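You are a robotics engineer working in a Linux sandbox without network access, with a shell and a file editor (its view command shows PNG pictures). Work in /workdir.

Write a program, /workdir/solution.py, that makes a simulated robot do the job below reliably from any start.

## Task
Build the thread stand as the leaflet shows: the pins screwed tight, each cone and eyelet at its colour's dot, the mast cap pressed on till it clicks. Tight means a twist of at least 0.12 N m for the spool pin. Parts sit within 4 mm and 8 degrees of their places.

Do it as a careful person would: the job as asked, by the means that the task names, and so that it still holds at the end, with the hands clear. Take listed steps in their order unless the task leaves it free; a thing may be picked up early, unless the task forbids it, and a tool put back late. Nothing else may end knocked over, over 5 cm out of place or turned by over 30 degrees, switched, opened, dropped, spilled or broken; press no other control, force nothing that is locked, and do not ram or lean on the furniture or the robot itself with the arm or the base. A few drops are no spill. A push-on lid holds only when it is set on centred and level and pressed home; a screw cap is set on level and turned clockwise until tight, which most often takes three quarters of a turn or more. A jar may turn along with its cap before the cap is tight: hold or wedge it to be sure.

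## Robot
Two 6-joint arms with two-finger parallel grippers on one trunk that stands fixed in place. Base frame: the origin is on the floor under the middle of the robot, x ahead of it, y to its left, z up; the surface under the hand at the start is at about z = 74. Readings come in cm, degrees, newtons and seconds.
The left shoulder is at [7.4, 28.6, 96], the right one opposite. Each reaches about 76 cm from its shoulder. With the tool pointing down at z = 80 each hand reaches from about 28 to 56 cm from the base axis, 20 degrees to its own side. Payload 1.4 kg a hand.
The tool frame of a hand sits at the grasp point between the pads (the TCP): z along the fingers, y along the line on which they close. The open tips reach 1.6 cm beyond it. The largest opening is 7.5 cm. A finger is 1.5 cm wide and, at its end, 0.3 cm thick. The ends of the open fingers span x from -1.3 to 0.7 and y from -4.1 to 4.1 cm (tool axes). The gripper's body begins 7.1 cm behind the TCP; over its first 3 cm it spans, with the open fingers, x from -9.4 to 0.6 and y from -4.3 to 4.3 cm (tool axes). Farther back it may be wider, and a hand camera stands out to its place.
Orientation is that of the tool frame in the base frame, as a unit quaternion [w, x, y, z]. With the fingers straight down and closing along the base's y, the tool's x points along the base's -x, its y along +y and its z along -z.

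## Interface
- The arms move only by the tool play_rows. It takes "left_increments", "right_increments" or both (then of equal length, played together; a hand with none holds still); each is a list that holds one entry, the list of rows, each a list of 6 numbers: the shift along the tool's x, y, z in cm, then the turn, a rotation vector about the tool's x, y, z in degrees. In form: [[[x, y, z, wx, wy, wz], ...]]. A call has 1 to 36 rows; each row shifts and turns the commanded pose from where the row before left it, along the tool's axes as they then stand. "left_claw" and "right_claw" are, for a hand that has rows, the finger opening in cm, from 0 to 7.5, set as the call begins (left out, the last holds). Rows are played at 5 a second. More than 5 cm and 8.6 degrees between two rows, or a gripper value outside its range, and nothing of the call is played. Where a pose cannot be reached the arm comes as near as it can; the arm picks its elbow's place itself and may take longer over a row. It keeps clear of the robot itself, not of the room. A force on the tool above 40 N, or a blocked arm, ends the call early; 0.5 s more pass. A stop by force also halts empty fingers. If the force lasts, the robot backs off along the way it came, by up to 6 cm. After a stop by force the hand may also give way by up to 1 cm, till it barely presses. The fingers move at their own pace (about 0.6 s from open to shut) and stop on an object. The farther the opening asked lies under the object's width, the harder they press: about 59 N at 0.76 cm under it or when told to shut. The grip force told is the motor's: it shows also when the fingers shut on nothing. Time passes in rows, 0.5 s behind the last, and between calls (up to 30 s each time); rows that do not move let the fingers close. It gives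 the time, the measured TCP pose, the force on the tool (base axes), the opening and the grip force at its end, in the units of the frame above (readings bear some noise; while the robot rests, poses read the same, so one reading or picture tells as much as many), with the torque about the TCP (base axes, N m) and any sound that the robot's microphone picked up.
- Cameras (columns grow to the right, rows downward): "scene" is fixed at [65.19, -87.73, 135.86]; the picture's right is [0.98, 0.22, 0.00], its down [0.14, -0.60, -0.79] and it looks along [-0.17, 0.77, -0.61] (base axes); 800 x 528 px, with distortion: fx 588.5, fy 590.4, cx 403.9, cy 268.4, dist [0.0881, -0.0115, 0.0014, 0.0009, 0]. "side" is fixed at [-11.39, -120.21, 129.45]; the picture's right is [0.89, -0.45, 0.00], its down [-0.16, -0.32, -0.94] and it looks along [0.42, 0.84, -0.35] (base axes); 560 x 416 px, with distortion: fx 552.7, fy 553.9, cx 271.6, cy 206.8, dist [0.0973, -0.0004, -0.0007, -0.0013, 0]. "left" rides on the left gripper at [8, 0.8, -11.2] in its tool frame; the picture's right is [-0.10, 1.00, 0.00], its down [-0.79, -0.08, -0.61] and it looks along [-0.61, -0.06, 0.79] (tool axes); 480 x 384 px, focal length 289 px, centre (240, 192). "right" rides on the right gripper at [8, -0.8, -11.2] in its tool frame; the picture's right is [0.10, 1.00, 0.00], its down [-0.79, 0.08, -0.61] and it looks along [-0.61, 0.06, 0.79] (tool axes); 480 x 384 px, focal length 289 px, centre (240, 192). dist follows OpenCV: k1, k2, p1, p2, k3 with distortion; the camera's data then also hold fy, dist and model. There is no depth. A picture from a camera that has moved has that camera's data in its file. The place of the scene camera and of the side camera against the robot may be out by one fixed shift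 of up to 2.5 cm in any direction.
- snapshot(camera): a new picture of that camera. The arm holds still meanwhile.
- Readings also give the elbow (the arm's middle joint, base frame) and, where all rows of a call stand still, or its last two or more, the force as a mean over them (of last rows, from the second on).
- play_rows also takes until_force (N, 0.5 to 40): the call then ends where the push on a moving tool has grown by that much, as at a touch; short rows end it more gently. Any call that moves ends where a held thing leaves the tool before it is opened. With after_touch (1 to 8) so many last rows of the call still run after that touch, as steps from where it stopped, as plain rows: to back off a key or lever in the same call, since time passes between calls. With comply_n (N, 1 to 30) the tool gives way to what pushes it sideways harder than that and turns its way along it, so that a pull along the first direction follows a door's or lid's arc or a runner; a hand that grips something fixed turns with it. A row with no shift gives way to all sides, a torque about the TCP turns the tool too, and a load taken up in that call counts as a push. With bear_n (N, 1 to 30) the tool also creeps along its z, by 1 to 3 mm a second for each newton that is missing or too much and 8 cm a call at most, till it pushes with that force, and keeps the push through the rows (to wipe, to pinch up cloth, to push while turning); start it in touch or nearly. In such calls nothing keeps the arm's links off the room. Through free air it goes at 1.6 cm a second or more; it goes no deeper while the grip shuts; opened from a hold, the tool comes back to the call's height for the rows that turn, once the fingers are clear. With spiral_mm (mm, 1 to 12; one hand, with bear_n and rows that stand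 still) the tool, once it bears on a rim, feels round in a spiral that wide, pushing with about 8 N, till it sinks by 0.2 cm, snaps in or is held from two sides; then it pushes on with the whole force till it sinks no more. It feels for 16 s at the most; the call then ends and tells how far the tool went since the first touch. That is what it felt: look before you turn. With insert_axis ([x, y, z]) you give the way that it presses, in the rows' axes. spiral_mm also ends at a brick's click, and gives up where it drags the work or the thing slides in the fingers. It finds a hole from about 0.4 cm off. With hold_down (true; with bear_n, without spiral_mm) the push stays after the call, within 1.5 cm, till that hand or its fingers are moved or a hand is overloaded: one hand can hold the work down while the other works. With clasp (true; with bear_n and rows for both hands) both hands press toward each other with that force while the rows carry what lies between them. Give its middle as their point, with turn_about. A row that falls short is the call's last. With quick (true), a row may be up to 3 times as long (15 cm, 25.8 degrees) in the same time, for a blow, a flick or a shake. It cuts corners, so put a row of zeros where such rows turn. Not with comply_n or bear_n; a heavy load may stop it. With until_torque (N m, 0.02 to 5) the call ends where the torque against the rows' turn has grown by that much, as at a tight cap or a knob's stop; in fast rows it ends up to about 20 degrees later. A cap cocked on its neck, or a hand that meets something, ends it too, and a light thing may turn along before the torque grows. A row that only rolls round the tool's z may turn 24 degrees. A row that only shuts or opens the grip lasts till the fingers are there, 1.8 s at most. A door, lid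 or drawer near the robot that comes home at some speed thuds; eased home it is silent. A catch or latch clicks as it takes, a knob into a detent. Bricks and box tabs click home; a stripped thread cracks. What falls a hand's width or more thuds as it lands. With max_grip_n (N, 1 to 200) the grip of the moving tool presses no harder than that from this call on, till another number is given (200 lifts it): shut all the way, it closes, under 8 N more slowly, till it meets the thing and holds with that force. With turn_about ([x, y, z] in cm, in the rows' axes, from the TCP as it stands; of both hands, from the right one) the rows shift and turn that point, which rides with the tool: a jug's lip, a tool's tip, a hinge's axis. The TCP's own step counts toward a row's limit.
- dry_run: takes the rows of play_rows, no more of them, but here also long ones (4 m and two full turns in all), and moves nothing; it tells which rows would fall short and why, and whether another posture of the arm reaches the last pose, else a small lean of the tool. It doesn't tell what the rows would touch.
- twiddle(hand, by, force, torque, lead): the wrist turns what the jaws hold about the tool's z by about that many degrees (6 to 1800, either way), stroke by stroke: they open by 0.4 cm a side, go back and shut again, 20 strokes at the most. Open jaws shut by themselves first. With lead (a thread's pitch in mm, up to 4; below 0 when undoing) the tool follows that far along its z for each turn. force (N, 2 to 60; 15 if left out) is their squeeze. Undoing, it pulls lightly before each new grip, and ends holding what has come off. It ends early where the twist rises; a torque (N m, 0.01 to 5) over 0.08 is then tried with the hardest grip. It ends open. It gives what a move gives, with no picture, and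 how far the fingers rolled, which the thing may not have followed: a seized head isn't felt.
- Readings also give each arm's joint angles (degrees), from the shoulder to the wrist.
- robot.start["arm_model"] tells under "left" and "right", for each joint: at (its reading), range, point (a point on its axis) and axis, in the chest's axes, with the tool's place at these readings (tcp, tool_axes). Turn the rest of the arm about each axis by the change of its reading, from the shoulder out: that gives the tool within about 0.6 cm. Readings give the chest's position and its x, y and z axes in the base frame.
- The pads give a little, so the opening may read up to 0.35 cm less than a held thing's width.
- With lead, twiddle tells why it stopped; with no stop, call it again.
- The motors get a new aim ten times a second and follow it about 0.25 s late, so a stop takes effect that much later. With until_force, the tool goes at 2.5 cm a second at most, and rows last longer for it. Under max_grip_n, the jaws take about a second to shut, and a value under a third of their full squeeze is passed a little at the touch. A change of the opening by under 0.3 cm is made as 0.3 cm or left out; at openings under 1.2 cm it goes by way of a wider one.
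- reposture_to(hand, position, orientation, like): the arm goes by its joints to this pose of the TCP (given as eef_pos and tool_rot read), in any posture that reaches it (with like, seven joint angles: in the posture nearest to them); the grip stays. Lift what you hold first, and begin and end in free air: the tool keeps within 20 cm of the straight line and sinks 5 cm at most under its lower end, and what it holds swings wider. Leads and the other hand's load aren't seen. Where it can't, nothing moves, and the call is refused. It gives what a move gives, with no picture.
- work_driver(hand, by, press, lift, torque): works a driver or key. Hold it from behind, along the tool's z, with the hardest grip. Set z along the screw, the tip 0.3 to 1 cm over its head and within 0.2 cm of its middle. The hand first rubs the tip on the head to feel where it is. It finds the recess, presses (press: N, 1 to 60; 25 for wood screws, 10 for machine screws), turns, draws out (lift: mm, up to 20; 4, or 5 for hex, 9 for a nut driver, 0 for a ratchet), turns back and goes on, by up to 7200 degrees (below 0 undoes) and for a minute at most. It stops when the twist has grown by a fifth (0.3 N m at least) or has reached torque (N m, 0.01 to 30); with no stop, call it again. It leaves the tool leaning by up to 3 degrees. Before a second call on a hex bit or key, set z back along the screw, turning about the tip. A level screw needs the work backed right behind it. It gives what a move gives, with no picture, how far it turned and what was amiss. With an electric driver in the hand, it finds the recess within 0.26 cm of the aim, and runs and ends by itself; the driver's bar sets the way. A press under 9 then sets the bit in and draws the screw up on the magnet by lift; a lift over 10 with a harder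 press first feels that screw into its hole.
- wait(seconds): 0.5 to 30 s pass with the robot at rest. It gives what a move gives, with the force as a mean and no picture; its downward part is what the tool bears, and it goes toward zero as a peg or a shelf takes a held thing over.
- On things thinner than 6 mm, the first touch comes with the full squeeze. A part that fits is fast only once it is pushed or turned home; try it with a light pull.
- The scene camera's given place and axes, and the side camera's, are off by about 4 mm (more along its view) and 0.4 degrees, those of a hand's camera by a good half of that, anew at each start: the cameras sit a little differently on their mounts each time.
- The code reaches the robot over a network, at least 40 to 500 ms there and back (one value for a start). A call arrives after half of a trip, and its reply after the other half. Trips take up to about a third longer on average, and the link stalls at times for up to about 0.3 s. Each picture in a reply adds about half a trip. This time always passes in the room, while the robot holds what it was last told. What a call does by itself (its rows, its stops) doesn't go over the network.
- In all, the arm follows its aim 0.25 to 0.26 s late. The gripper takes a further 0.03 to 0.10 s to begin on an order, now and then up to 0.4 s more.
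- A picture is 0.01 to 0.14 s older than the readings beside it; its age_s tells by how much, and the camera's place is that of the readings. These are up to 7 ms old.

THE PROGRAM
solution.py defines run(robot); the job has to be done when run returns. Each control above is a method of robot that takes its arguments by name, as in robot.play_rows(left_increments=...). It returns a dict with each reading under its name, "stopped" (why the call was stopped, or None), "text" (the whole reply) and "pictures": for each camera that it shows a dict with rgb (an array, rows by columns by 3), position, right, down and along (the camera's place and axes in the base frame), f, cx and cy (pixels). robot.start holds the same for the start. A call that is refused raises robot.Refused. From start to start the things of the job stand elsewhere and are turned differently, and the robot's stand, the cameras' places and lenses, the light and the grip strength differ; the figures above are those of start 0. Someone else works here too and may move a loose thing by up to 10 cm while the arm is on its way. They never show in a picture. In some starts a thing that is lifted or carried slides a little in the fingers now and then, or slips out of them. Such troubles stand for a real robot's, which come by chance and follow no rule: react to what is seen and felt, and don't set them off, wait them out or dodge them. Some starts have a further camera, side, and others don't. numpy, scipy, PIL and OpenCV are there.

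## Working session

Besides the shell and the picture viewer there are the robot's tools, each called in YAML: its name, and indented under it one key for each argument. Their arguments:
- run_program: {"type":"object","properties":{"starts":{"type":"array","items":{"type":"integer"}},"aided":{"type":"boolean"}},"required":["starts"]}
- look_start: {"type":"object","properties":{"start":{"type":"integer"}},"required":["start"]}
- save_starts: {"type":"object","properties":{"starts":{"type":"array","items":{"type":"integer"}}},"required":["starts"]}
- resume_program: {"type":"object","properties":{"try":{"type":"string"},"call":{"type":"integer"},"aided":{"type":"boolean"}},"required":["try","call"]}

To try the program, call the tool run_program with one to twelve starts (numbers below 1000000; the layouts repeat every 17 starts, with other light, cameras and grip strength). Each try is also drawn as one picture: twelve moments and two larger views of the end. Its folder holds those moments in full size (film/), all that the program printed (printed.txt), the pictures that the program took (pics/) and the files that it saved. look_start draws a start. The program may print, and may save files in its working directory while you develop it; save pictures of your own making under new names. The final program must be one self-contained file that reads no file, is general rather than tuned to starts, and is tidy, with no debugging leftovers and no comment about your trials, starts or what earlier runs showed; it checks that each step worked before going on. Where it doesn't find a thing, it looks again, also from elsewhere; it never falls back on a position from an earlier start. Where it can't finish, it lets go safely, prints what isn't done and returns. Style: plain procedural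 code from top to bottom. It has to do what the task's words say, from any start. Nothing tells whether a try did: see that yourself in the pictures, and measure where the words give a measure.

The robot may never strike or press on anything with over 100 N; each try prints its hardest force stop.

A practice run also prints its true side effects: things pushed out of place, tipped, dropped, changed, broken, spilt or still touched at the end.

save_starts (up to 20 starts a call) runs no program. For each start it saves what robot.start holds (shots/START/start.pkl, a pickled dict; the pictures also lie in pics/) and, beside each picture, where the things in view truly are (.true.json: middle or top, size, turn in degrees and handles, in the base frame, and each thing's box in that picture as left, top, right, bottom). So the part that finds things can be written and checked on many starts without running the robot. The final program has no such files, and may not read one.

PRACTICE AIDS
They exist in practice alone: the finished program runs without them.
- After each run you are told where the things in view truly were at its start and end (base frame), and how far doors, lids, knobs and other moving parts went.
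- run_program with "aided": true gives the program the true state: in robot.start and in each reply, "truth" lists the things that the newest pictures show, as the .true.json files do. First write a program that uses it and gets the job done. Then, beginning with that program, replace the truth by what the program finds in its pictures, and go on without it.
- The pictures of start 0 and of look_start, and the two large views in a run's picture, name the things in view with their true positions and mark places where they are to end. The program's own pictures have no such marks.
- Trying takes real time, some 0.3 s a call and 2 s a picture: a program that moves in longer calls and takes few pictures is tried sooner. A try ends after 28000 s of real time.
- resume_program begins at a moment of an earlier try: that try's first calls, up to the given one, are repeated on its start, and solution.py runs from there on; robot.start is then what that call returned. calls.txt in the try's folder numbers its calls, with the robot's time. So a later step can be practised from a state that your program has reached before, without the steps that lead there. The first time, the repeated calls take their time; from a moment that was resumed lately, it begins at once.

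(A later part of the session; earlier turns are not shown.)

```bash
cd /workdir && cat src/f_find.py
```

```text
# ---------------------------------------------------------------- finding things

PAINTS = dict(yellow=(46, 8, .5), green=(120, 30, .2), red=(3, 11, .4), blue=(221, 20, .3),
              orange=(25, 7, .58))
# Places along, across and over a lying pin's axis: on its rod, tip and nut, then beside, ahead of and behind it.
STEEL_PROBES = [(np.linspace(2, 6.5, 8), [0], .15), ([7, 7.4, 7.8], [0], .1), ([.2, .7, 1.2], [-.5, 0, .5], .95),
                ([3.5, 5, 6.5, 7.8], [-.9, .9], 0), ([8.7, 9.1, 9.6], [0], 0), ([-.6, -1.1], [-.5, 0, .5], 1)]
CELL = .5
GRID = np.stack(np.meshgrid(np.arange(18, 90, CELL), np.arange(-72, 72, CELL), [TABLE], indexing='ij'), -1)[:, :, 0]
WITHIN_REACH = np.minimum(*(norm(GRID[..., :2] - shoulder(hand)[:2]) for hand in SIDE)) < 77


def paint(view, name):
    """How much each pixel looks like a colour, from 0 to 1."""
    if name not in view:
        hue, vivid, light = cv2.split(cv2.cvtColor(cv2.blur(view['rgb'], (2, 2)).astype(np.float32),
                                                   cv2.COLOR_RGB2HSV))
        if name in PAINTS:
            middle, spread, least = PAINTS[name]
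            likeness = np.exp(-.5 * (wrap(hue - middle) / spread) ** 2) * np.clip((vivid - least) / .15, 0, 1)
        elif name == 'white':
            likeness = np.clip((.32 - vivid) / .12, 0, 1) * np.clip((light - 70) / 40, 0, 1)
        else:
            likeness = np.clip((125 - light) / 35, 0, 1) * np.clip((.45 - vivid) / .15, 0, 1)
        view[name] = likeness * ~view['mask']
    return view[name]


def sample(view, image, points):
    """An image's values at a table of places, 0 outside the picture."""
    uv = pixel(view, apply(inv(view['eye']), points)).astype(np.float32)
    return cv2.remap(np.asarray(image, np.float32), uv, None, cv2.INTER_LINEAR)


def in_sight(view, points):
    return sample(view, ~view['mask'], points)


def best_row(maps, slack):
    """The score and the pose of the best row of yellow, green, red and blue spots in maps of the table."""
    size = 2 * int(slack / CELL) + 1
    maps = [cv2.blur(cv2.dilate(m, np.ones((size, size))), (3, 3)) for m in maps]
    best = 0, np.eye(4)
    for yaw in range(0, 360, 3):
        steps = np.round(np.outer(STUDS[:, 0], rot(Z, yaw)[:2, 0]) / CELL).astype(int)
        score = sum(np.roll(m, -step, (0, 1)) for m, step in zip(maps, steps))
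        if score.max() > best[0]:
            best = score.max(), upright(*GRID.reshape(-1, 3)[score.argmax(), :2], yaw)
    return best


def find_base(views):
    """A rough pose of the base from its dots, in pictures of an arm that is not yet calibrated."""
    found = []
    for view in views:
        on_plate = np.clip(4 * cv2.blur(paint(view, 'dark'), (25, 25)) - 1, 0, 1)
        score, row = best_row([sample(view, paint(view, c) * on_plate, GRID + 1.6 * Z) for c in COLOURS], 1)
        found.append((score, view, row @ pose(5 * Y)))
    for _, view, base in sorted(found, key=lambda f: -f[0])[:6]:
        sighting = measure_base(view, base, 3)
        if sighting[1] > .65:
            return base, (view, sighting)


def best_views(views, p, count):
    """The nearest views that show a place."""
    around = [p + [[0, 0, 0], [3, 0, 0], [-3, 0, 0], [0, 3, 0], [0, -3, 0]]]
    rated = [(in_sight(v, around).mean() / norm(v['eye'][:3, 3] - p), i) for i, v in enumerate(views)]
    return [views[i] for worth, i in sorted(rated, reverse=True)[:count] if worth > .008]


def greyness(view):
    """How much less warm than its surroundings each pixel is. Steel shows so on the table; shadows don't."""
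    if 'grey' not in view:
        light = cv2.GaussianBlur(view['rgb'].astype(np.float32), (0, 0), 1.1) + 8
        warmth = np.log(light[..., 0] / light[..., 2])
        around = (cv2.medianBlur(np.clip(128 + 120 * warmth, 0, 255).astype(np.uint8), 91) - 127.5) / 120
        view['grey'] = np.clip((around - warmth - .02) / .12, 0, 1) * ~view['mask']
    return view['grey']


def on_steel(view, T, shifts):
    """For shifts of a lying pin's pose, how far rod and nut are grey and the table round them is not."""
    grey, seen = [], []
    for along, across, up in STEEL_PROBES:
        places = shifts[:, None] + [apply(T, z * Z) + y * np.cross(T[:3, 2], Z) + up * Z for z in along for y in across]
        grey.append(sample(view, greyness(view), places).mean(1))
        seen.append(in_sight(view, places).mean(1))
    rod, tip, nut, beside, ahead, behind = grey
    return (np.sqrt(np.maximum(.55 * rod + .45 * tip - .7 * beside - .55 * ahead, 0) * np.maximum(nut - .7 * behind, 0)),
            np.sqrt(seen[0] * seen[2]))


def on_edges(view, shape, T, shifts):
    """For shifts of a pose, how much of the outline lies on edges and how much is in sight.

    Each is told for the whole outline and for its rims, which a mere straight edge doesn't match.
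    """
    points, tangents, _ = contour(shape, apply(inv(T), view['eye'][:3, 3]), .35)
    C = inv(view['eye']) @ T
    a, b = (pixel(view, apply(C, points + .01 * tangents)) - pixel(view, apply(C, points))).T
    across = np.c_[b * b - a * a, -2 * a * b] / (a * a + b * b + 1e-12)[:, None]
    weights = np.c_[np.ones(len(points)), (abs(tangents[:, 2]) < .5) + 1e-6]
    weights /= weights.sum(0)
    places = apply(T, points) + shifts[:, None]
    measures = np.array([(sample(view, edge_directions(view), places) * across).sum(2), in_sight(view, places)]) @ weights
    if shape is PIN and T[2, 2] < .5 and T[2, 3] < TABLE + 2:
        measures = measures * [.4, 0] + np.array(on_steel(view, T, shifts))[..., None] * [.6, 1]
    return measures


def rating(measures):
    hits, seen = np.sum(measures, 0)
    whole, rims = np.maximum(hits / (seen + .12 * len(measures)), 0).T
    return np.sqrt(whole * (.75 * rims + .25 * whole))


def scan(views, shape, rests, allowed, level=0.0):
    """The poses on the allowed cells at which a shape's outline lies best on edges, the best first."""
    found = []
    cells = np.argwhere(allowed)
    patches = (cells - cells.min(0, initial=999)) // 24
    for patch in np.unique(patches, axis=0):
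        places = GRID[tuple(cells[(patches == patch).all(1)].T)] + level * Z
        middle = places.mean(0)
        seeing = best_views(views, middle, 4)
        for rest in rests if seeing else []:
            score = rating([on_edges(v, shape, shifted(rest, middle), places - middle) for v in seeing])
            for _ in range(3):
                found.append((score.max(), shifted(rest, places[score.argmax()])))
                score = score * (norm(places - places[score.argmax()]) > 3)
    return [T for _, T in sorted(found, key=lambda f: -f[0])]


def locate(views, shape, guess, spread, search=0.0, reaches=(6, 4, 2.5, 1.5)):
    """A part's pose and match; spread is how far it may lie from the guess along and about the base's axes.

    With search, level shifts of up to that length and turns about the vertical are tried first.
    """
    def moved(T, x):
        return pose(T[:3, 3]) @ twist(x) @ pose(-T[:3, 3]) @ T

    if search:
        steps = np.linspace(-search, search, 29)
        shifts = np.array([(x, y, 0) for x in steps for y in steps if np.hypot(x, y) <= search])
        turned = [moved(guess, np.r_[np.zeros(5), a]) for a in np.linspace(-2, 2, 9 if spread[5] else 1) * spread[5]]
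        scores = np.array([rating([on_edges(v, shape, T, shifts) for v in views]) for T in turned])
        turn, shift = np.unravel_index(np.argmax(scores * (1 - .15 * (norm(shifts) / search) ** 2)), scores.shape)
        guess = shifted(turned[turn], shifts[shift])
    x, match, _ = fit([(v, shape, lambda x, C=inv(v['eye']): C @ moved(guess, x)) for v in views],
                      np.maximum(spread, 1e-3), 0, reaches)
    return moved(guess, x), match


def painted(views, kind, T, name):
    """How much of a part has a colour."""
    inside = [apply(T, SKINS[kind] * [.6, .6, .9])]
    return (sum(sample(v, paint(v, name), inside).mean() for v in views)
            / (sum(in_sight(v, inside).mean() for v in views) + .01))


def likeness(views, kind, T):
    """How well the views show a part of this kind at a pose, from 0 to about 0.7."""
    shifts = (GRID[:5, :5].reshape(-1, 3) - GRID[2, 2]) * .3
    measures = [on_edges(v, SHAPES[kind], T, shifts) for v in views]
    measures = sorted((m[:, m[0].sum(1).argmax()] for m in measures), key=lambda m: -m[0].sum())
    score = rating(measures[:max(2, len(views) - 2)])
    if kind in LOOKS:
        score *= min(1, .4 + max(painted(views, kind, T, name) for name in LOOKS[kind]))
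    return score


def resting(kind, tilt, yaw):
    """A part's pose on a surface through the origin, with its middle above the origin."""
    R = rot(Z, yaw) @ rot(X, tilt)
    corners = np.concatenate([np.r_[s['lo'], s['hi']] for s in SHAPES[kind]])
    T = pose(R=R) @ pose(-corners[:, 2].max() / 2 * Z)
    return shifted(T, -apply(T, corners)[:, 2].min() * Z)


def rests_of(kind, ways):
    """The poses in which a part may rest, for the likeliest so many ways of lying."""
    return [resting(kind, tilt, yaw) for tilt in TILTS[kind][:ways]
            for yaw in (ROUND if tilt % 180 or SPINS[kind] != ROUND else [0])]


def centre(part):
    return apply(part['pose'], SKINS[part['kind']][:, 2].max() / 2 * Z)


def points_of(parts):
    return np.concatenate([apply(part['pose'], SKINS[part['kind']]) for part in parts] + [[[0, 0, 0]]])


def apart(part, others):
    """The distances in plan from a part's points to the nearest of the others."""
    return cKDTree(points_of(others)[:, :2]).query(points_of([part])[:-1, :2])[0]


def distance_map(points):
    return cKDTree(points[:, :2]).query(GRID[..., :2], distance_upper_bound=15)[0]


def bare_table(views, seed):
    """The cells of the table on which nothing lies: they show no edges and join up with the seed's cells."""
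    spots = GRID + .7 * Z
    edges = []
    for view in views:
        seen = (in_sight(view, spots) > .99) & (norm(spots - view['eye'][:3, 3]) < 62)
        strength = cv2.dilate(np.maximum(norm(edge_directions(view)), view['mask']), np.ones((3, 3)))
        edges.append(np.where(seen, sample(view, strength, spots), 9))
    edges = np.sort(edges, 0)
    low = np.take_along_axis(edges, (edges < 9).sum(0, keepdims=True) // 4, 0)[0]
    regions = cv2.connectedComponents((low < .2).astype(np.uint8), connectivity=4)[1]
    return regions == 1 + np.bincount(regions[seed], minlength=2)[1:].argmax()


def candidates(views, kind, rests, allowed, count, level=0.0):
    """Parts of a kind that the views may show, the likeliest first, each with its score."""
    found = []
    for T in scan(views, SHAPES[kind], rests, allowed, level):
        part = dict(kind=kind, pose=T)
        if len(found) < count and all(norm(centre(part) - centre(p)) > 1.5
                                      or abs(p['pose'] - T)[:3, :3].max() > .6 for p in found):
            found.append(part)
    for part in found:
        seeing = best_views(views, centre(part), 6)
        if seeing:
            part['pose'] = locate(seeing[:4], SHAPES[kind], part['pose'], [.5, .5, 0, 0, 0, 8], reaches=(5, 4, 3, 2))[0]
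        part['score'] = likeness(seeing, kind, part['pose']) if seeing else 0
    return sorted(found, key=lambda part: -part['score'])


def find_guide(views, allowed):
    spots = GRID + .6 * Z
    seen = sum(in_sight(v, spots) for v in views)
    _, row = best_row([sum(sample(v, paint(v, c), spots) for v in views) * allowed / (seen + .3) for c in COLOURS], .5)
    seeing = best_views(views, row[:3, 3], 6)
    T = locate(seeing, GUIDE, row @ pose(1.04 * Y), [1, 1, 0, 0, 0, 3], search=1.5)[0]
    return [dict(kind='guide', pose=T, score=likeness(seeing, 'guide', T))] if seeing else []


def find_rack(views, allowed):
    """The rack with the mast's two pieces in it, sought round each dark upright thing."""
    found = []
    for part in candidates(views, 'extension', [upright(0, 0, a, .78) for a in (0, 60, 120)], allowed, 4)[:2]:
        rests = [upright(0, 0, a, 0) @ pose(-3.2 * X) for a in ROUND]
        found += candidates(views, 'full_rack', rests, norm(GRID - part['pose'][:3, 3]) < 1.8, 3)
    return sorted(found, key=lambda part: -part['score'])


def spanned(cells):
    outline = cv2.convexHull(np.argwhere(cells)[:, ::-1].astype(np.int32))
    return cv2.fillConvexPoly(np.zeros(cells.shape, np.uint8), outline, 1) > 0


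def standing_free(part, others, bare):
    """How surely a small part lies on the table with bare top round it, from 0 to 1."""
    away, top = distance_map(points_of([part])), spanned(bare)
    ring = (abs(away - 2.5) < .7) & top & (distance_map(points_of(others)) > 2)
    return min(1, 1.4 * bare[ring].sum() / (ring.sum() + 10)) * ((top & ~bare)[away < .6].sum() / ((away < .6).sum() + 1)) ** 2


def find_parts(views, base):
    """The loose parts that the views show, each kind in the number that the leaflet names at most."""
    bare = state['bare'] = bare_table(views, abs(distance_map(points_of([base])) - 4) < 2)
    on_table = cv2.blur(bare.astype(np.float32), (29, 29))
    parts = [base]
    for kind, count in dict(guide=1, cone=4, holder=4, cap=1, full_rack=1, pin=4).items():
        allowed = (distance_map(points_of(parts)) > .9) & (on_table > (0 if kind == 'cone' else .08)) & WITHIN_REACH
        if kind == 'guide':
            found = find_guide(views, allowed)
        elif kind == 'full_rack':
            found = find_rack(views, allowed)
        elif kind == 'pin':
            _, blobs, sizes, _ = cv2.connectedComponentsWithStats(
                (allowed & spanned(bare) & ~bare & (on_table > .4)).astype(np.uint8))
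            found = [part for k in np.flatnonzero(sizes[:, 4] > 15)[1:]
                     for part in candidates(views, kind, rests_of(kind, 2), blobs == k, min(5 + sizes[k, 4] // 20, 14))]
            for part in found:
                part['score'] *= standing_free(part, parts, bare)
            found.sort(key=lambda part: -part['score'])
        else:
            found = candidates(views, kind, rests_of(kind, 1), allowed, 10)
        for part in found:
            if count and part['score'] > .17 and np.mean(apart(part, parts) < .7) < .15:
                parts.append(part)
                count -= 1
    return parts
```

```bash
cd /workdir && cat src/g_plan.py src/i_job.py src/x_dev.py src/t22.py mk.sh sv.sh nv.sh rc.sh
```

```text
# ---------------------------------------------------------------- keeping clear

# Balls round the hand (middle in the tool's frame, radius) that must keep off the robot's body.
HAND_BALLS = np.array([[8.9, 0, -13.1, 3.25], [4.8, 0, -14.2, 5.5], [-4.4, 2.26, -5.7, 7.27],
                       [-4.4, -2.26, -5.7, 7.27], [0, 0, 0, 4.75], [-4.4, 0, -16.6, 5]])


def body_gap(hand, q):
    """How far the hand stays from the trunk's beam and from its own arm's column."""
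    p = (forward(hand, q) @ np.c_[HAND_BALLS[:, :3], np.ones(6)].T).swapaxes(-1, -2)[..., :3]
    beam = norm(p - np.clip(p, [-20, -42.3, 80.7], [14.45, 42.3, 85.2]))
    column = norm(p - np.clip(p, shoulder(hand) - 11 * Z, shoulder(hand) + 1.6 * Z)) - 3.5
    return (np.minimum(beam, column) - HAND_BALLS[:, 3]).min(-1)


def awkwardness(hand, T):
    """What it costs to stand at a pose: more near the joints' stops, infinite out of reach."""
    q = joints_for(hand, T, 2)
    room, gap = margin(q), body_gap(hand, q)
    cost = (6 / np.maximum(room, 1) + (25 / np.maximum(q[..., 2] - 13.8, 1)) ** 2 + (q[..., 4] / 60) ** 2
            + (q[..., 5] / 130) ** 2 + .7 * np.maximum(3 - gap, 0))
    return np.where((room > 1.5) & (gap > .8) & (T[..., 1, 3] * SIDE[hand] > -32), cost, np.inf)


def obstacles(*but):
    return np.r_[points_of([p for p in state['parts'] if not any(p is other for other in but)]), state['strange']]


def over_table(T, body):
    return (T[..., 2, :3] @ body[1].reshape(-1, 3).T).min(-1) + T[..., 2, 3] - TABLE


def gaps(hand, q, body, points):
    """How far each piece of the hand and the arm stays from the points, and last how far from the table."""
    T, elbow, bend, wrist, motor = arm_points(hand, q + joint_errors(hand, q))
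    balls = np.array([wrist, motor, bend, .75 * bend + .25 * elbow, .5 * bend + .5 * elbow])
    near = np.r_[points[norm(points - (T[:3, 3] + wrist) / 2) < 24], [[0, 0, 0]]]
    inside = body[0][..., :3] @ apply(inv(T), near).T + body[0][..., 3:]
    return np.r_[inside.max(1).min(1), norm(near - balls[:, None]).min(1) - 4.5,
                 min(over_table(T, body), balls[:, 2].min() - 4.5 - TABLE)]


def crowding(hand, T, rise, body, points):
    """What it costs to come straight down to a pose between the points."""
    d = np.min([gaps(hand, joints_for(hand, shifted(T, up * Z)), body, points)
                for up in np.linspace(0, rise, int(rise / 3) + 1)], 0)
    return np.inf if d.min() < .2 else (np.maximum(1.8 - d, 0) ** 2).sum() / 2


def raised(hand, q, body):
    """The posture with the shoulder drawn back till the hand passes over the loose parts."""
    while over_table(true_tool(hand, q), body) < 15 and q[1] > -40:
        q = q + [0, -2, .7, 0, 0, 0]
    return q


def route(hand, goal, body, points):
    """A path of joint readings that passes over and between the parts."""
    def room(q):
        return min(gaps(hand, q, body, points).min(), body_gap(hand, q) - .5, margin(q) + 1)

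    start = joints(hand)
    random = np.random.default_rng(0)
    (a, room_a), (b, room_b) = ((forward(hand, q)[:3, 3], room(q)) for q in (start, goal))
    best = -np.inf, None
    for attempt in range(-1 if norm(a - b) < 10 else 0, 120):
        vias = [raised(hand, q, body) for q in (start, goal)] if attempt >= 0 else []
        if attempt > 0:
            vias.insert(1, np.mean(vias, 0))
            vias = [q + min(attempt / 20, 1.5) * size * random.normal([0, -3, 3, -2, 0, 0], [6, 7, 9, 9, 5, 5])
                    for q, size in zip(vias, (1, 1.5, 1))]
        stops = [start] + vias + [goal]
        path = [q for p, r in zip(stops, stops[1:]) for q in swing(hand, p, r, 3)]
        spare = 0
        for q, p in zip(path, forward(hand, np.array(path))[:, :3, 3]):
            spare = min(spare, room(q) - min(2.5, room_a + .15 * norm(p - a), room_b + .15 * norm(p - b)))
            if spare < best[0]:
                break
        best = max(best, (spare, path), key=lambda option: option[0])
        if best[0] > -.3:
            break
    return best[1]


def lift(hand, height):
    """Straight up, or as far up as the arm goes."""
    path = np.array(line(hand, told(hand), shifted(told(hand), height * Z), 1.5))
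    play(hand, path[np.minimum.accumulate(np.minimum(margin(path), body_gap(hand, path))) > .4])


def holding(part):
    return abs(width(part['hand']) - part['grasp']['across']) < .2 * part['grasp']['across'] + .2


def travel(hand, T, part=None, claw=None):
    """Goes to a pose by a clear way, with the part that the hand holds, if any."""
    for other in SIDE:
        if other != hand and state['busy'] == other:
            travel(other, parking(other))
    body = hand_body(max(width(hand), claw or 0), part)
    for _ in range(3):
        state['told'][hand], state['busy'] = read_pose(hand), hand
        if play(hand, route(hand, joints_for(hand, T), body, obstacles(part)), claw) or part and not holding(part):
            break
        lift(hand, 3)


# ---------------------------------------------------------------- choosing how to move a part

SPOTS = np.array([[x, y, TABLE] for x in np.arange(26, 62, 4.5) for y in np.arange(-45, 46, 4.5)])


def holds_of(kind):
    return [(hand, g) for hand in SIDE for g in GRASPS[kind]]


def turns_of(kind):
    return pose(R=rot(Z, np.array(SPINS[kind])))


def rise_over(kind, P, T):
    """How far the hand rises from T to have its tips well over a part at P."""
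    return np.maximum(apply(P, SKINS[kind])[:, 2].max() + 3.5 - T[..., 2, 3], 4.5)


def hold_costs(kind, P, shifts=np.zeros((1, 3)), rise=None):
    """The costs of holding a part at shifts of a pose: by shift, by hand and grasp, and by spin."""
    costs = np.full((len(shifts), 2 * len(GRASPS[kind]), len(SPINS[kind])), np.inf, np.float32)
    for k, (hand, g) in enumerate(holds_of(kind)):
        T = P @ turns_of(kind) @ g['pose']
        usable = (abs(T[:, 2, 1]) < .1) & (over_table(shifted(T, shifts[0]), g['body']) > .3)
        if usable.any():
            T = T[usable]
            up = np.outer(rise_over(kind, P, T) if rise is None else np.full(len(T), rise), Z)
            low, high = (awkwardness(hand, (pose(shifts)[:, None] @ A).reshape(-1, 4, 4)) for A in (T, shifted(T, up)))
            costs[:, k, usable] = (g['cost'] + .7 * low + .5 * high).reshape(len(shifts), -1)
    return costs


def free_places(part, points, shunned):
    """Poses at which a part can be laid down for a while, their tolls and their costs of holding."""
    kind = part['kind']
    if kind not in state['lays']:
        rests = rests_of(kind, 2)[::1 + (kind != 'guide')]
        state['lays'][kind] = (np.concatenate([shifted(rest, SPOTS) for rest in rests]),
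                               np.concatenate([hold_costs(kind, rest, SPOTS) for rest in rests]))
    places, costs = state['lays'][kind]
    edge = cv2.distanceTransform((state['table'] & ~shunned).astype(np.uint8), cv2.DIST_L2, 5) * CELL
    cells = ((places[:, :2, :3] @ SKINS[kind][::3].T + places[:, :2, 3:]).swapaxes(1, 2) - GRID[0, 0, :2]) / CELL
    room = cv2.remap(np.minimum(edge - .5, distance_map(points)).astype(np.float32),
                     cells[..., ::-1].astype(np.float32), None, cv2.INTER_LINEAR).min(1)
    tolls = 4 + .6 * np.maximum(5 - room, 0) + 2 * (places[:, 2, 2] < .9) + norm(places[:, :2, 3] - centre(part)[:2]) / 40
    return places[room > 1.5], tolls[room > 1.5], costs[room > 1.5]


def best_chain(costs, tolls, ends):
    """The cheapest moves (from, hold, to) from place 0 to one of the ends, and their cost."""
    total, came = np.r_[0, np.full(len(costs) - 1, np.inf)], np.zeros((len(costs), 2), int)
    for _ in range(4):
        lifted = total[:, None] + costs
        laid = lifted.min(0) + costs + tolls[:, None]
        hold, better = laid.argmin(1), laid.min(1) < total
        came[better] = np.c_[lifted.argmin(0)[hold], hold][better]
        total = np.minimum(total, laid.min(1))
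    chain, place = [], ends[total[ends].argmin()]
    cost = total[place]
    while place and cost < np.inf:
        chain.insert(0, (*came[place], place))
        place = came[place][0]
    return chain, cost


def plan_move(part, seat=None, rise=0.0, hold=None, shunned=np.False_):
    """The next move of a part on its way to a seat, by way of free places where one grasp can't do it.

    With no seat the part only goes to a free place outside the shunned cells of the table.
    """
    kind, points = part['kind'], obstacles(part)
    holds, turns = holds_of(kind), turns_of(kind)
    places, tolls, costs = free_places(part, points, shunned)
    places, tolls = np.r_[[part['pose'], part['pose'] if seat is None else seat], places], np.r_[0, 0, tolls]
    costs = np.r_[hold_costs(kind, places[0]), hold_costs(kind, places[1], rise=rise), costs] + 1.5
    for k, (hand, g) in enumerate(holds):
        if seat is None or hold and not (hand == hold[0] and g is hold[1]):
            costs[1, k] = np.inf
        if 'held' in part and not (hand == part['hand'] and g is part['grasp']):
            costs[0, k] = np.inf
    least, checked = costs.min(2), set()
    while True:
        chain, cost = best_chain(least, tolls, np.arange(2, len(places)) if seat is None else np.array([1]))
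        stances = {(n, k, costs[n, k].argmin()) for a, k, b in chain for n in (a, b)}
        if stances <= checked:
            break
        for n, k, spin in stances - checked:
            T = places[n] @ turns[spin] @ holds[k][1]['pose']
            up = rise if n == 1 else rise_over(kind, places[n], T)
            costs[n, k, spin] += crowding(holds[k][0], T, up, holds[k][1]['body'], points) - 1.5
            least[n, k] = costs[n, k].min()
        checked |= stances
    if not chain:
        return dict(cost=np.inf)
    _, k, n = chain[0]
    return dict(cost=cost, part=part, hand=holds[k][0], grasp=holds[k][1], last=len(chain) == 1,
                turn=turns[costs[0, k].argmin()], place=places[n] @ turns[costs[n, k].argmin()])


# ---------------------------------------------------------------- the job

def map_table(views):
    """Notes where the parts and the free table are, and what else stands in the way."""
    parts = find_parts(views, state['base'])
    for rack in [p for p in parts if p['kind'] == 'full_rack']:
        rack['kind'] = 'rack'
        parts += [dict(kind=kind, pose=rack['pose'] @ T) for kind, T in IN_RACK.items()]
    cones = [p for p in parts if p['kind'] == 'cone']
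    shares = [[painted(best_views(views, centre(p), 4), 'cone', p['pose'], c) for c in COLOURS] for p in cones]
    for i, j in zip(*linear_sum_assignment(np.reshape(shares, (-1, 4)), maximize=True)):
        cones[i]['colour'] = COLOURS[j]
    state['parts'] = parts
    state['table'] = state['bare'] | (distance_map(points_of(parts)) < 3) & spanned(state['bare'])
    state['table'] &= GRID[..., 0] > min(centre(p)[0] for p in parts) - 2.5
    known = state['table'] | (distance_map(points_of(parts)) < 4.5)
    inside = cv2.distanceTransform((~known).astype(np.uint8), cv2.DIST_L2, 5) * CELL
    odd = (inside > 1) & (GRID[..., 0] > 55)
    state['strange'] = (GRID + np.minimum(1.6 * inside, 30)[..., None] * Z)[::2, ::2][odd[::2, ::2]]


def get_bearings():
    """Calibrates the arms on the base and maps the table."""
    fingers, views = {}, []
    for hand in SIDE:
        travel(hand, parking(hand))
        fingers[hand] = max((measure_fingers(hand) for _ in range(2)), key=lambda m: m[1])
    for shift in ((0, 0, 0), (5, -8, 0), (5, 8, 0)):
        views += [view for hand in SIDE for view in survey(hand, shift)]
        found = find_base(views)
        if found:
            break
    else:
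        raise RuntimeError("the base can't be found")
    base, sightings = found[0], [found[1]]
    base = calibrate(fingers, sightings, bundle(fingers, sightings, base))
    views += [view for view, _ in sightings[1:]]
    for view in views:
        view['eye'] = true_camera(view['hand'], view['q'])
    sightings = [(view, measure_base(view, base, 1)) for view in views
                 if in_sight(view, [apply(base, SKINS['base'])]).mean() > .7]
    state['base'] = dict(kind='base', pose=bundle(fingers, sightings, base), seat=np.eye(4))
    note('fingers', [round(m[1], 2) for m in fingers.values()], 'sightings', np.array([m[1] for _, m in sightings]))
    for hand in SIDE:
        note(hand, state['arm'][hand]['error'][:11], np.std([untwist(inv(pose(base[:3, 3])) @ true_camera(hand, v['q']) @ m[0] @ inv(state['base']['pose']) @ pose(base[:3, 3])) for v, m in sightings if v['hand'] == hand and m[1] > .7], 0))
    for view in views:
        view['eye'] = true_camera(view['hand'], view['q'])
    map_table(views)
    if len(state['parts']) < 18:
        map_table([view for hand in SIDE for view in survey(hand, (5, -8, 0))] + [view for view, _ in sightings])
    for kind, places in SEATS.items():
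        for colour in COLOURS[:len(places)]:
            if sum(p.get('colour', colour) == colour for p in loose(kind)) < (1 if kind == 'cone' else len(places)):
                part = dict(kind=kind, pose=np.zeros((4, 4)), **dict(colour=colour) if kind == 'cone' else {})
                seek(part)
                state['parts'].append(part)


def built(kind, place):
    """The part of a kind that sits at a place on the base, if any."""
    return next((p for p in state['parts'] if p['kind'] == kind and 'seat' in p
                 and norm((p['seat'][:3, 3] - place)[:2]) < 1), None)


def build():
    """Fits the parts in the leaflet's order: the hardest stud first, else the handiest part."""
    for kind, under in dict(pin=None, holder='pin', cone='pin', tube=None, extension='tube', guide='extension',
                            cap='extension').items():
        while True:
            jobs = [([p for p in loose(kind) if p.get('colour', colour) == colour], built(under, place) or state['base'], place)
                    for colour, place in zip(COLOURS, SEATS[kind]) if not built(kind, place)]
            if not jobs:
                break
            if kind == 'pin':
                jobs.sort(key=lambda job: best_stroke(state['base']['pose'] @ pose(job[2]))[0])
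            if kind == 'cone':
                jobs.sort(key=lambda job: plan_move(job[0][0], state['base']['pose'] @ pose(job[2]), 7.5)['cost'])
            put_on(*jobs[0])


def clear_hands():
    """Lays down or lets go of what a hand still holds, and takes both hands away from the work."""
    for part in [p for p in state['parts'] if 'held' in p]:
        try:
            put_aside([part])
        except (RuntimeError, state['robot'].Refused):
            if 'held' in part:
                let_go(part, 8)
    if state['busy']:
        travel(state['busy'], parking(state['busy']))


def run(robot):
    begin(robot)
    try:
        get_bearings()
        draw_base()
        build()
    except (RuntimeError, robot.Refused) as trouble:
        print('Stopped:', trouble)
    clear_hands()
    left = [f'{count} x {kind}' for kind, places in SEATS.items()
            if (count := sum(not built(kind, place) for place in places))]
    left += ['a pin is not felt to be tight'] * any(p.get('slack') for p in state['parts'])
    print('Not done: ' + ', '.join(left) if left else 'The thread stand is built.')
import pickle, time, os, glob
np.set_printoptions(precision=2,suppress=True,linewidth=200)
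TAG=['']; T0=time.time(); NOTES=open('notes.txt','a',buffering=1)
def fmt(a): return f'{a:.2f}' if isinstance(a,(float,np.floating)) else str(a)
def note(*a): print(*map(fmt,a),file=NOTES)
_command=command
def command(name,**kw):
    r=_command(name,**kw)
    if 'truth' in r: state['truth']=r['truth']
    e={k:str(v)[:110] for k,v in r.items() if not k.startswith(('hardest','stops so','left_','right_','chest','text','pictures','truth','time')) and 'joints allow' not in k and v is not None}
    if e: note('  !!',r['time'],e)
    return r
def look(hand,tag=None):
    r=state['robot'].snapshot(camera=hand); p=r['pictures'][hand]
    if 'truth' in r: state['truth']=r['truth']
    import inspect
    e=dict(cam=hand,tag=tag or TAG[0] or inspect.stack()[1].function,pic=p,r={k:v for k,v in state['reply'].items() if k not in('text','pictures','truth')},truth=r.get('truth'),
           error={h:state['arm'][h]['error'].copy() for h in SIDE},mount=state['mount'],parts=[{k:v for k,v in p.items() if k!='grasp'} for p in state['parts']])
    with open('log.pkl','ab') as f: pickle.dump(e,f)
    state['n']=state.get('n',0)+1
    if e['tag'] not in('survey','calibrate','watch','measure_fingers'): note(f"   [{state['n']-1} {e['tag']} t={state['reply']['time']:.0f}]")
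    if hand in SIDE: return make_view(hand,p,width(hand))
def save_state(name): pickle.dump({k:v for k,v in state.items() if k not in('robot','reply','lays','n','resumed')},open(f'{name}.pkl','wb'))
def load_state(robot,path):
    state.update(pickle.load(open(glob.glob(path)[0],'rb'))); state.update(robot=robot,reply=robot.start,lays={})
    state['told']={h:read_pose(h) for h in SIDE}
def start_no(): return int(os.getcwd().split('start')[-1])
def F(hand):
    r=state['reply']; return f"F={np.array(r[hand+'_wrist_force']).round().astype(int)} M={r[hand+'_wrist_torque']} w={width(hand)} g={r[hand+'_grasp_force']:.0f}"
def truth_near(kind,p):
    L=[t for t in state.get('truth') or [] if t['name'].split()[-1]==kind]
    if L:
        t=min(L,key=lambda t:norm(np.array(t['centre'][:2])-p[:2])); return (np.array(t['centre'])-p).round(2),t['yaw'],t['tilt']
def report(part):
    t=state['reply']['time']; note('DONE',part['kind'],f't={t:.1f} real={time.time()-T0:.0f}',truth_near(part['kind'],centre(part))); save_state(f's{t:.1f}')
def guarded(fn):
    import traceback
    try: fn()
    except Exception: note(traceback.format_exc()); print(traceback.format_exc()[-400:])
def resume(robot):
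    t=robot.start['time']; n=start_no()
    c=sorted(glob.glob(f'/workdir/runs/*_start{n}/s{t:.1f}.pkl'))
    mapped=len(c)==0 or len([p for p in pickle.load(open(c[-1],'rb'))['parts'] if 'seat' in p])<2 and n<34 and t<155
    load_state(robot,f'/workdir/v/s{n}.pkl' if mapped else c[-1]); state['base']=state['parts'][0]; return True
_run=run; _begin=begin; _bearings=get_bearings
def begin(robot): state['resumed']=robot.start['time']>0 and resume(robot); state['resumed'] or _begin(robot)
def get_bearings():
    if not state['resumed']: _bearings(); grip('left',0); note('MAPPED',len(state['parts']),state['reply']['time']); save_state(f"s{state['reply']['time']:.1f}")
def run(robot): guarded(lambda:_run(robot))
#!/bin/bash
cat /workdir/src/[a-w]_*.py /workdir/src/x_dev.py "$@" > /workdir/solution.py; python3 -m py_compile /workdir/solution.py
#!/bin/bash
# summary view: only the unusual lines. sv.sh RUN_startN
cat /workdir/runs/$1*/notes.txt | sed -E 's/ +/ /g; s/\[ /[/g; s/ \]/]/g; s/([ [-])0\./\1./g; s/np.float64//g; s/array//g' | awk '/^ felt/{n=length($0); print substr($0,1,32) " ... " substr($0,n-95); next} {print}' | grep -E "${G:-^(DONE|MAPPED|spot|stand|aside|pull|DROP|stroke|Trace|Runt| !!| felt| pull)}" | cut -c1-${W:-150}
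#!/bin/bash
# compact view of notes: nv.sh run [sed range]
cat /workdir/runs/$1*/notes.txt | sed -E 's/ +/ /g; s/\[ /[/g; s/ \]/]/g; s/([ [-])0\./\1./g' | cut -c1-${W:-170} | sed -n "${2:-1,\$}p"
#!/bin/bash
# resume calls of a run: rc.sh run
for d in /workdir/runs/$1*/; do echo -n "$(basename $d): "; grep DONE $d/notes.txt | while read a k t r; do t=${t#t=}; echo -n "$k@$(awk -v t=$t '($2+0)==(t+0){n=$1} END{print n}' $d/calls.txt) "; done; echo; done
```

```bash
cd /workdir && sed -n 1,290p src/h_do.py
```

```text
# ---------------------------------------------------------------- looking for a part again

def survey(hand, shift=(0, 0, 0)):
    """Pictures of the hand's half of the table."""
    return [watch(hand, np.array([x, y * SIDE[hand], TABLE]) + shift, distance, tilt)
            for x, y, tilt, distance in ((32, 45, -3, 36), (44, 38, 8, 38), (58, 54, 24, 42), (66, 33, 26, 42),
                                         (64, 8, 26, 42), (46, 6, 10, 38), (31, -4, -6, 36), (32, 22, -6, 36))]


def watch(hand, target, distance, tilt, aside=0):
    """A picture of a place, taken as nearly as wished as the arm and the room allow."""
    options = [(aim(hand, target, distance + d, .6 * bearing(hand, target) + aside + a, tilt + t),
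                abs(d) / 2 + abs(a) / 10 + abs(t) / 3)
               for d in (-6, 0, 6, 12) for a in (-30, 0, 30) for t in range(-12, 49, 6)]
    poses = np.array([T for T, _ in options])
    costs = np.array([cost for _, cost in options]) + .3 * awkwardness(hand, poses)
    body, points = hand_body(0), obstacles()
    for i in np.argsort(costs)[:np.isfinite(costs).sum()]:
        if over_table(poses[i], body) > 15 and gaps(hand, joints_for(hand, poses[i]), body, points).min() > 2.5:
            travel(hand, poses[i], claw=0)
            break
    return look(hand)


def views_around(p):
    hands = [hand for hand in SIDE if p[1] * SIDE[hand] > -8]
    return [watch(hand, p, 34, np.clip(norm(p[:2] - shoulder(hand)[:2]) - 32, -5, 40), aside)
            for hand in hands for aside in ((0,), (-30, 30))[len(hands) == 1]]


def racked():
    return [p for p in loose('rack', *IN_RACK) if p['pose'][2, 2] > .9 and 'held' not in p]


def without(view, parts):
    """A view in which the edges of the base and of the given parts are wiped out."""
    known = np.zeros(view['mask'].shape, np.uint8)
    for u, v in marks(view, BASE, inv(view['eye']) @ state['base']['pose'])[1].astype(int):
        cv2.circle(known, (u, v), 4, 1, -1)
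    for p in parts:
        known |= silhouette(view, SHAPES[p['kind']], inv(view['eye']) @ p['pose'], 3)
    return dict(view, directions=edge_directions(view) * (known == 0)[..., None], grey=greyness(view) * (known == 0))


def spot(part, views, allowed):
    """Finds a part on the allowed cells of the table or of the base's plate. Tells whether it is there."""
    kind, others = part['kind'], [p for p in state['parts'] if p is not part and p is not state['base']]
    bare, wiped = bare_table(views, state['bare']), [without(view, others) for view in views]
    on_plate = distance_map(points_of([state['base']])) < .5
    top = (state['table'] | state['bare']) & WITHIN_REACH
    free = allowed & top & (distance_map(points_of(others)) > .5)
    if kind == 'guide':
        found = find_guide(wiped, top & ~on_plate & (distance_map(points_of(others)) > .5))
    else:
        taken = cv2.dilate((~bare).astype(np.uint8), np.ones((3, 3))) > 0
        found = candidates(wiped, kind, rests_of(kind, 3), free & taken & ~on_plate, 14)
        for p in found if kind == 'pin' else []:
            p['score'] *= standing_free(p, others + [state['base']], bare)
        inside = cv2.erode(on_plate.astype(np.uint8), np.ones((7, 7))) > 0
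        found += [dict(p, score=.8 * p['score']) for p in candidates(wiped, kind, rests_of(kind, 3), free & inside, 5, 1.6)]
    for p in found:
        if 'colour' in part:
            p['score'] *= min(1, 2 * painted(views, kind, p['pose'], part['colour']))
        p['score'] *= (np.mean(apart(p, others) < .7) < .3) * top[distance_map(points_of([p])) < .6].mean() ** 3
    if kind in IN_RACK:
        for rack in find_rack(views, allowed & top)[:1]:
            P = rack['pose'] @ IN_RACK[kind]
            found.append(dict(kind=kind, pose=P, rack=rack['pose'], score=likeness(best_views(views, P[:3, 3], 6), kind, P)))
    for p in found:
        p['score'] *= .6 ** sum(norm(centre(p) - place) < 1 for place in part.get('missed', []))
    best = max(found, key=lambda p: p['score'], default=dict(score=0))
    note('spot', kind, [(centre(p).round(1).tolist(), round(float(p['pose'][2, 2]), 1), round(float(p['score']), 2)) for p in sorted(found, key=lambda p: -p['score'])[:3]])
    if best['score'] < .17:
        return False
    if 'rack' in best and not loose('rack'):
        state['parts'].append(dict(kind='rack', pose=best['rack']))
    for p in racked() if 'rack' in best else []:
        p['pose'] = best['rack'] @ IN_RACK.get(p['kind'], np.eye(4))
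    part.update(pose=best['pose'], spotted=True)
    return True


def seek(part):
    """Looks for a part that is not where it was thought to be: near by, and then everywhere."""
    views = views_around(centre(part)) if part['pose'].any() else []
    if views and spot(part, views, norm((GRID - centre(part))[..., :2]) < 14):
        return
    for shift in ((0, 0, 0), (5, -8, 0)):
        views += [view for hand in SIDE for view in survey(hand, shift)]
        if spot(part, views, WITHIN_REACH):
            return
    raise RuntimeError(f"the {part['kind']} can't be found")


def stand(target=None):
    """The shape of what is built, in the base's frame. With a target, all else only hides things."""
    return sum((posed(SHAPES[p['kind']], p['seat'], target is None or p is target)
                for p in state['parts'] if 'seat' in p), [])


def fix(part, seat):
    part.update(seat=seat, pose=state['base']['pose'] @ seat)


def move_stand(B):
    state['base']['pose'] = upright(*B[:2, 3], heading(B[:, 0]))
    for part in [p for p in state['parts'] if 'seat' in p]:
        fix(part, part['seat'])


def see_stand(view, guess, search, in_front=()):
    return locate([view], stand() + list(in_front), guess, np.array([.5, .5, .15, .3, .3, 1.3]) * search, search)


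def find_stand():
    """Measures anew where the base stands."""
    guess = state['base']['pose']
    for attempt in range(3):
        views = views_around(guess[:3, 3]) if attempt < 2 else survey('left') + survey('right')
        guess = (attempt and find_base(views) or [guess])[0]
        seen = [see_stand(view, guess, 2.5) for view in best_views(views, guess[:3, 3], 3)]
        seen = [see_stand(view, B, 1) for view, (B, _) in zip(best_views(views, guess[:3, 3], 3), seen)]
        note('stand', [(untwist(inv(guess) @ B).round(2).tolist(), round(float(m), 2)) for B, m in seen])
        seen = [B for B, match in seen if match > .6]
        if seen:
            return move_stand(np.mean(seen, 0))
    raise RuntimeError("the base can't be found")


# ---------------------------------------------------------------- handling parts

def let_go(part, rise):
    hand = part['hand']
    grip(hand, max(part['grasp']['across'], width(hand)) + 1.4)
    del part['held']
    state['told'][hand] = read_pose(hand)
    lift(hand, rise)


def dropped(part):
    """Tells whether the hand has lost its part; if so, the part is looked for."""
    if holding(part):
        return False
    below = here(part['hand']) @ part['held']
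    note('DROPPED', part['kind'], below[:3, 3], F(part['hand']))
    part['pose'] = shifted(below, (TABLE - below[2, 3]) * Z)
    let_go(part, 7)
    seek(part)
    return True


def reach_down(move):
    """Looks at a part from above and lowers the open hand round it. Tells whether it was where it was thought to be."""
    part, hand, g = move['part'], move['hand'], move['grasp']
    kind, G = part['kind'], move['turn'] @ g['pose']
    travel(hand, shifted(part['pose'] @ G, rise_over(kind, part['pose'], part['pose'] @ G) * Z), claw=g['opening'])
    view = look(hand)
    turnable = SPINS[kind] != ROUND or part['pose'][2, 2] < .9
    P, match = locate([view], SHAPES[kind], part['pose'], [.6, .6, .12, 0, 0, (2 if kind == 'base' else 6) * turnable], 2)
    note('take', kind, hand, untwist(inv(part['pose']) @ P)[[0, 1, 2, 4, 5]], match, likeness([view], kind, P))
    off = norm((P - part['pose'])[:2, 3])
    if likeness([view], kind, P) < (.2 if part.pop('spotted', False) and off < .6 else .3):
        part.setdefault('missed', []).append(centre(part))
        find_stand() if kind == 'base' else seek(part)
        return False
    part['pose'] = shifted(P, (part['pose'] - P)[2, 3] * Z)
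    if off > 1.2 or not np.isfinite(awkwardness(hand, P @ G)):
        return False
    T = P @ G
    straight(hand, shifted(T, 1.8 * Z), step=1.5)
    settle(hand, shifted(T, 1.8 * Z), .1)
    straight(hand, shifted(T, -.2 * Z * (g['across'] < 1)), step=.7)
    held = inv(here(hand)) @ P @ move['turn']
    part.update(hand=hand, grasp=g, held=shifted(held, -(held @ g['pose'])[1, 3] * Y), missed=[])
    note(' down', (here(hand) - T)[:3, 3], F(hand))
    return True


def take(move):
    """Picks a part up. Tells whether that worked; if not, the part's place has been looked up anew."""
    if not reach_down(move):
        return False
    squeeze(move['hand'], SQUEEZE[move['part']['kind']])
    if holding(move['part']):
        lift(move['hand'], 4.5)
    return not dropped(move['part'])


def look_in_hand(part):
    """Measures how a part lies in the hand, and gives the picture."""
    view, C = look(part['hand']), tool_in_camera(part['hand'])
    best = -1, None
    for pitch, search in ((0, 5), (0, 18), (8, 18), (-8, 18), (18, 25), (-18, 25), (30, 25), (-30, 25)):
        held = twist([0, 0, 0, 0, pitch, 0]) @ part['held']
        x, match, _ = fit([(view, SHAPES[part['kind']], lambda x: C @ twist(x) @ held)],
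                          np.array([.25, .08, .25, 1.5, 3, 1.5]) * (1, 2)[search > 5], search)
        if match > (max(best[0] + .15, .55) if pitch else best[0] + .1):
            best = match, twist(x) @ held
        if best[0] > .6:
            break
    note(' held', untwist(best[1] @ inv(part['held'])), best[0])
    if best[0] > .3:
        part['held'] = best[1]
    return view


def fits_at(part, T):
    """Whether the hand that holds a part can stand at T."""
    hand = part['hand']
    return (np.isfinite(awkwardness(hand, T))
            and gaps(hand, joints_for(hand, T), hand_body(width(hand)), obstacles(part)).min() > -.2)


def set_down(move):
    part, hand, P = move['part'], move['hand'], move['place']
    T = P @ move['grasp']['pose']
    travel(hand, shifted(T, 3.5 * Z), part)
    if not dropped(part):
        look_in_hand(part)
        if fits_at(part, P @ inv(part['held'])):
            T = P @ inv(part['held'])
        T = shifted(T, (points_of([dict(part, pose=P)])[:-1, 2].min()
                        - apply(T @ part['held'], SKINS[part['kind']])[:, 2].min()) * Z)
        straight(hand, shifted(T, 1.5 * Z), step=1)
        straight(hand, shifted(T, -.2 * Z), step=.5)
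        note(' set', (here(hand) - T)[:3, 3], F(hand))
        straight(hand, shifted(T, (here(hand) - T)[2, 3] * Z))
        part['pose'] = P
        let_go(part, rise_over(part['kind'], P, T))


def loose(*kinds):
    return [p for p in state['parts'] if p['kind'] in kinds and 'seat' not in p]


def put_aside(parts, keep_off=np.zeros((0, 3)), by=0):
    """Moves the first of the parts that can be moved to a free place, clear by so much of the points keep_off."""
    for part in parts:
        move = plan_move(part, shunned=distance_map(np.r_[keep_off, [[0, 0, 0]]]) < by)
        if move['cost'] < np.inf:
            note('aside', part['kind'], move['cost'], centre(part), move['place'][:3, 3])
            if 'held' in part or take(move):
                set_down(move)
            return
    raise RuntimeError('there is no room to work')


def make_room(part, seat):
    """Clears away a neighbour of a part that can't be got at, or of its seat."""
    ends = [part, dict(part, pose=seat)]
    near = sorted((p for p in loose(*MOVABLE) if p is not part), key=lambda p: apart(p, ends).min())
    put_aside([p for p in near if apart(p, ends).min() < 12], points_of(ends)[:-1], 12)


def fetch(parts, seat, rise, hold=None):
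    """Gets one of the parts into a hand in a way that suits its seat, and tells the move that is left."""
    doubtful = list(parts)
    for _ in range(16):
        move = min((plan_move(part, seat, rise, hold) for part in parts), key=lambda m: m['cost'])
        if move['cost'] == np.inf:
            seek(doubtful.pop()) if doubtful else make_room(parts[0], seat)
            continue
        note('move', move['cost'], move['last'], centre(move['part']).round(), move['place'][:3, 3].round(), round(np.degrees(np.arccos(-move['grasp']['pose'][2, 2]))))
        if take(move):
            if move['last']:
                return move
            set_down(move)
    raise RuntimeError(f"the {parts[0]['kind']} could not be picked up")


# ---------------------------------------------------------------- drawing the base nearer

def overreach(B):
    """By how much the farthest stud or the socket lies beyond the reach at which they can be worked on."""
    places = apply(B, np.r_[STUDS, [SOCKET]])[:, :2]
    return (np.min([norm(places - shoulder(hand)[:2]) for hand in SIDE], 0) - [61, 61, 61, 61, 58.5]).max()


def best_pull():
    """The best hand, grasp and way in which to draw the base, and the parts that are in that way."""
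    base, B, best = state['base'], state['base']['pose'], (np.inf,)
    things = [(p, points_of([p])[:-1]) for p in state['parts'] if p is not base] + [(dict(kind=None), state['strange'])]
    costs = hold_costs('base', B, rise=3)[0, :, 0]
    for k in np.argsort(costs)[:min(14, np.isfinite(costs).sum())]:
        hand, g = holds_of('base')[k]
        for aside in (-20, 0, 20):
            way = -rot(Z, bearing(hand, apply(B, SOCKET)) + aside)[:, 0] * min(overreach(B) + 2.5, 7)
            stages = [shifted(B, share * way) for share in (0, .5, 1)]
```

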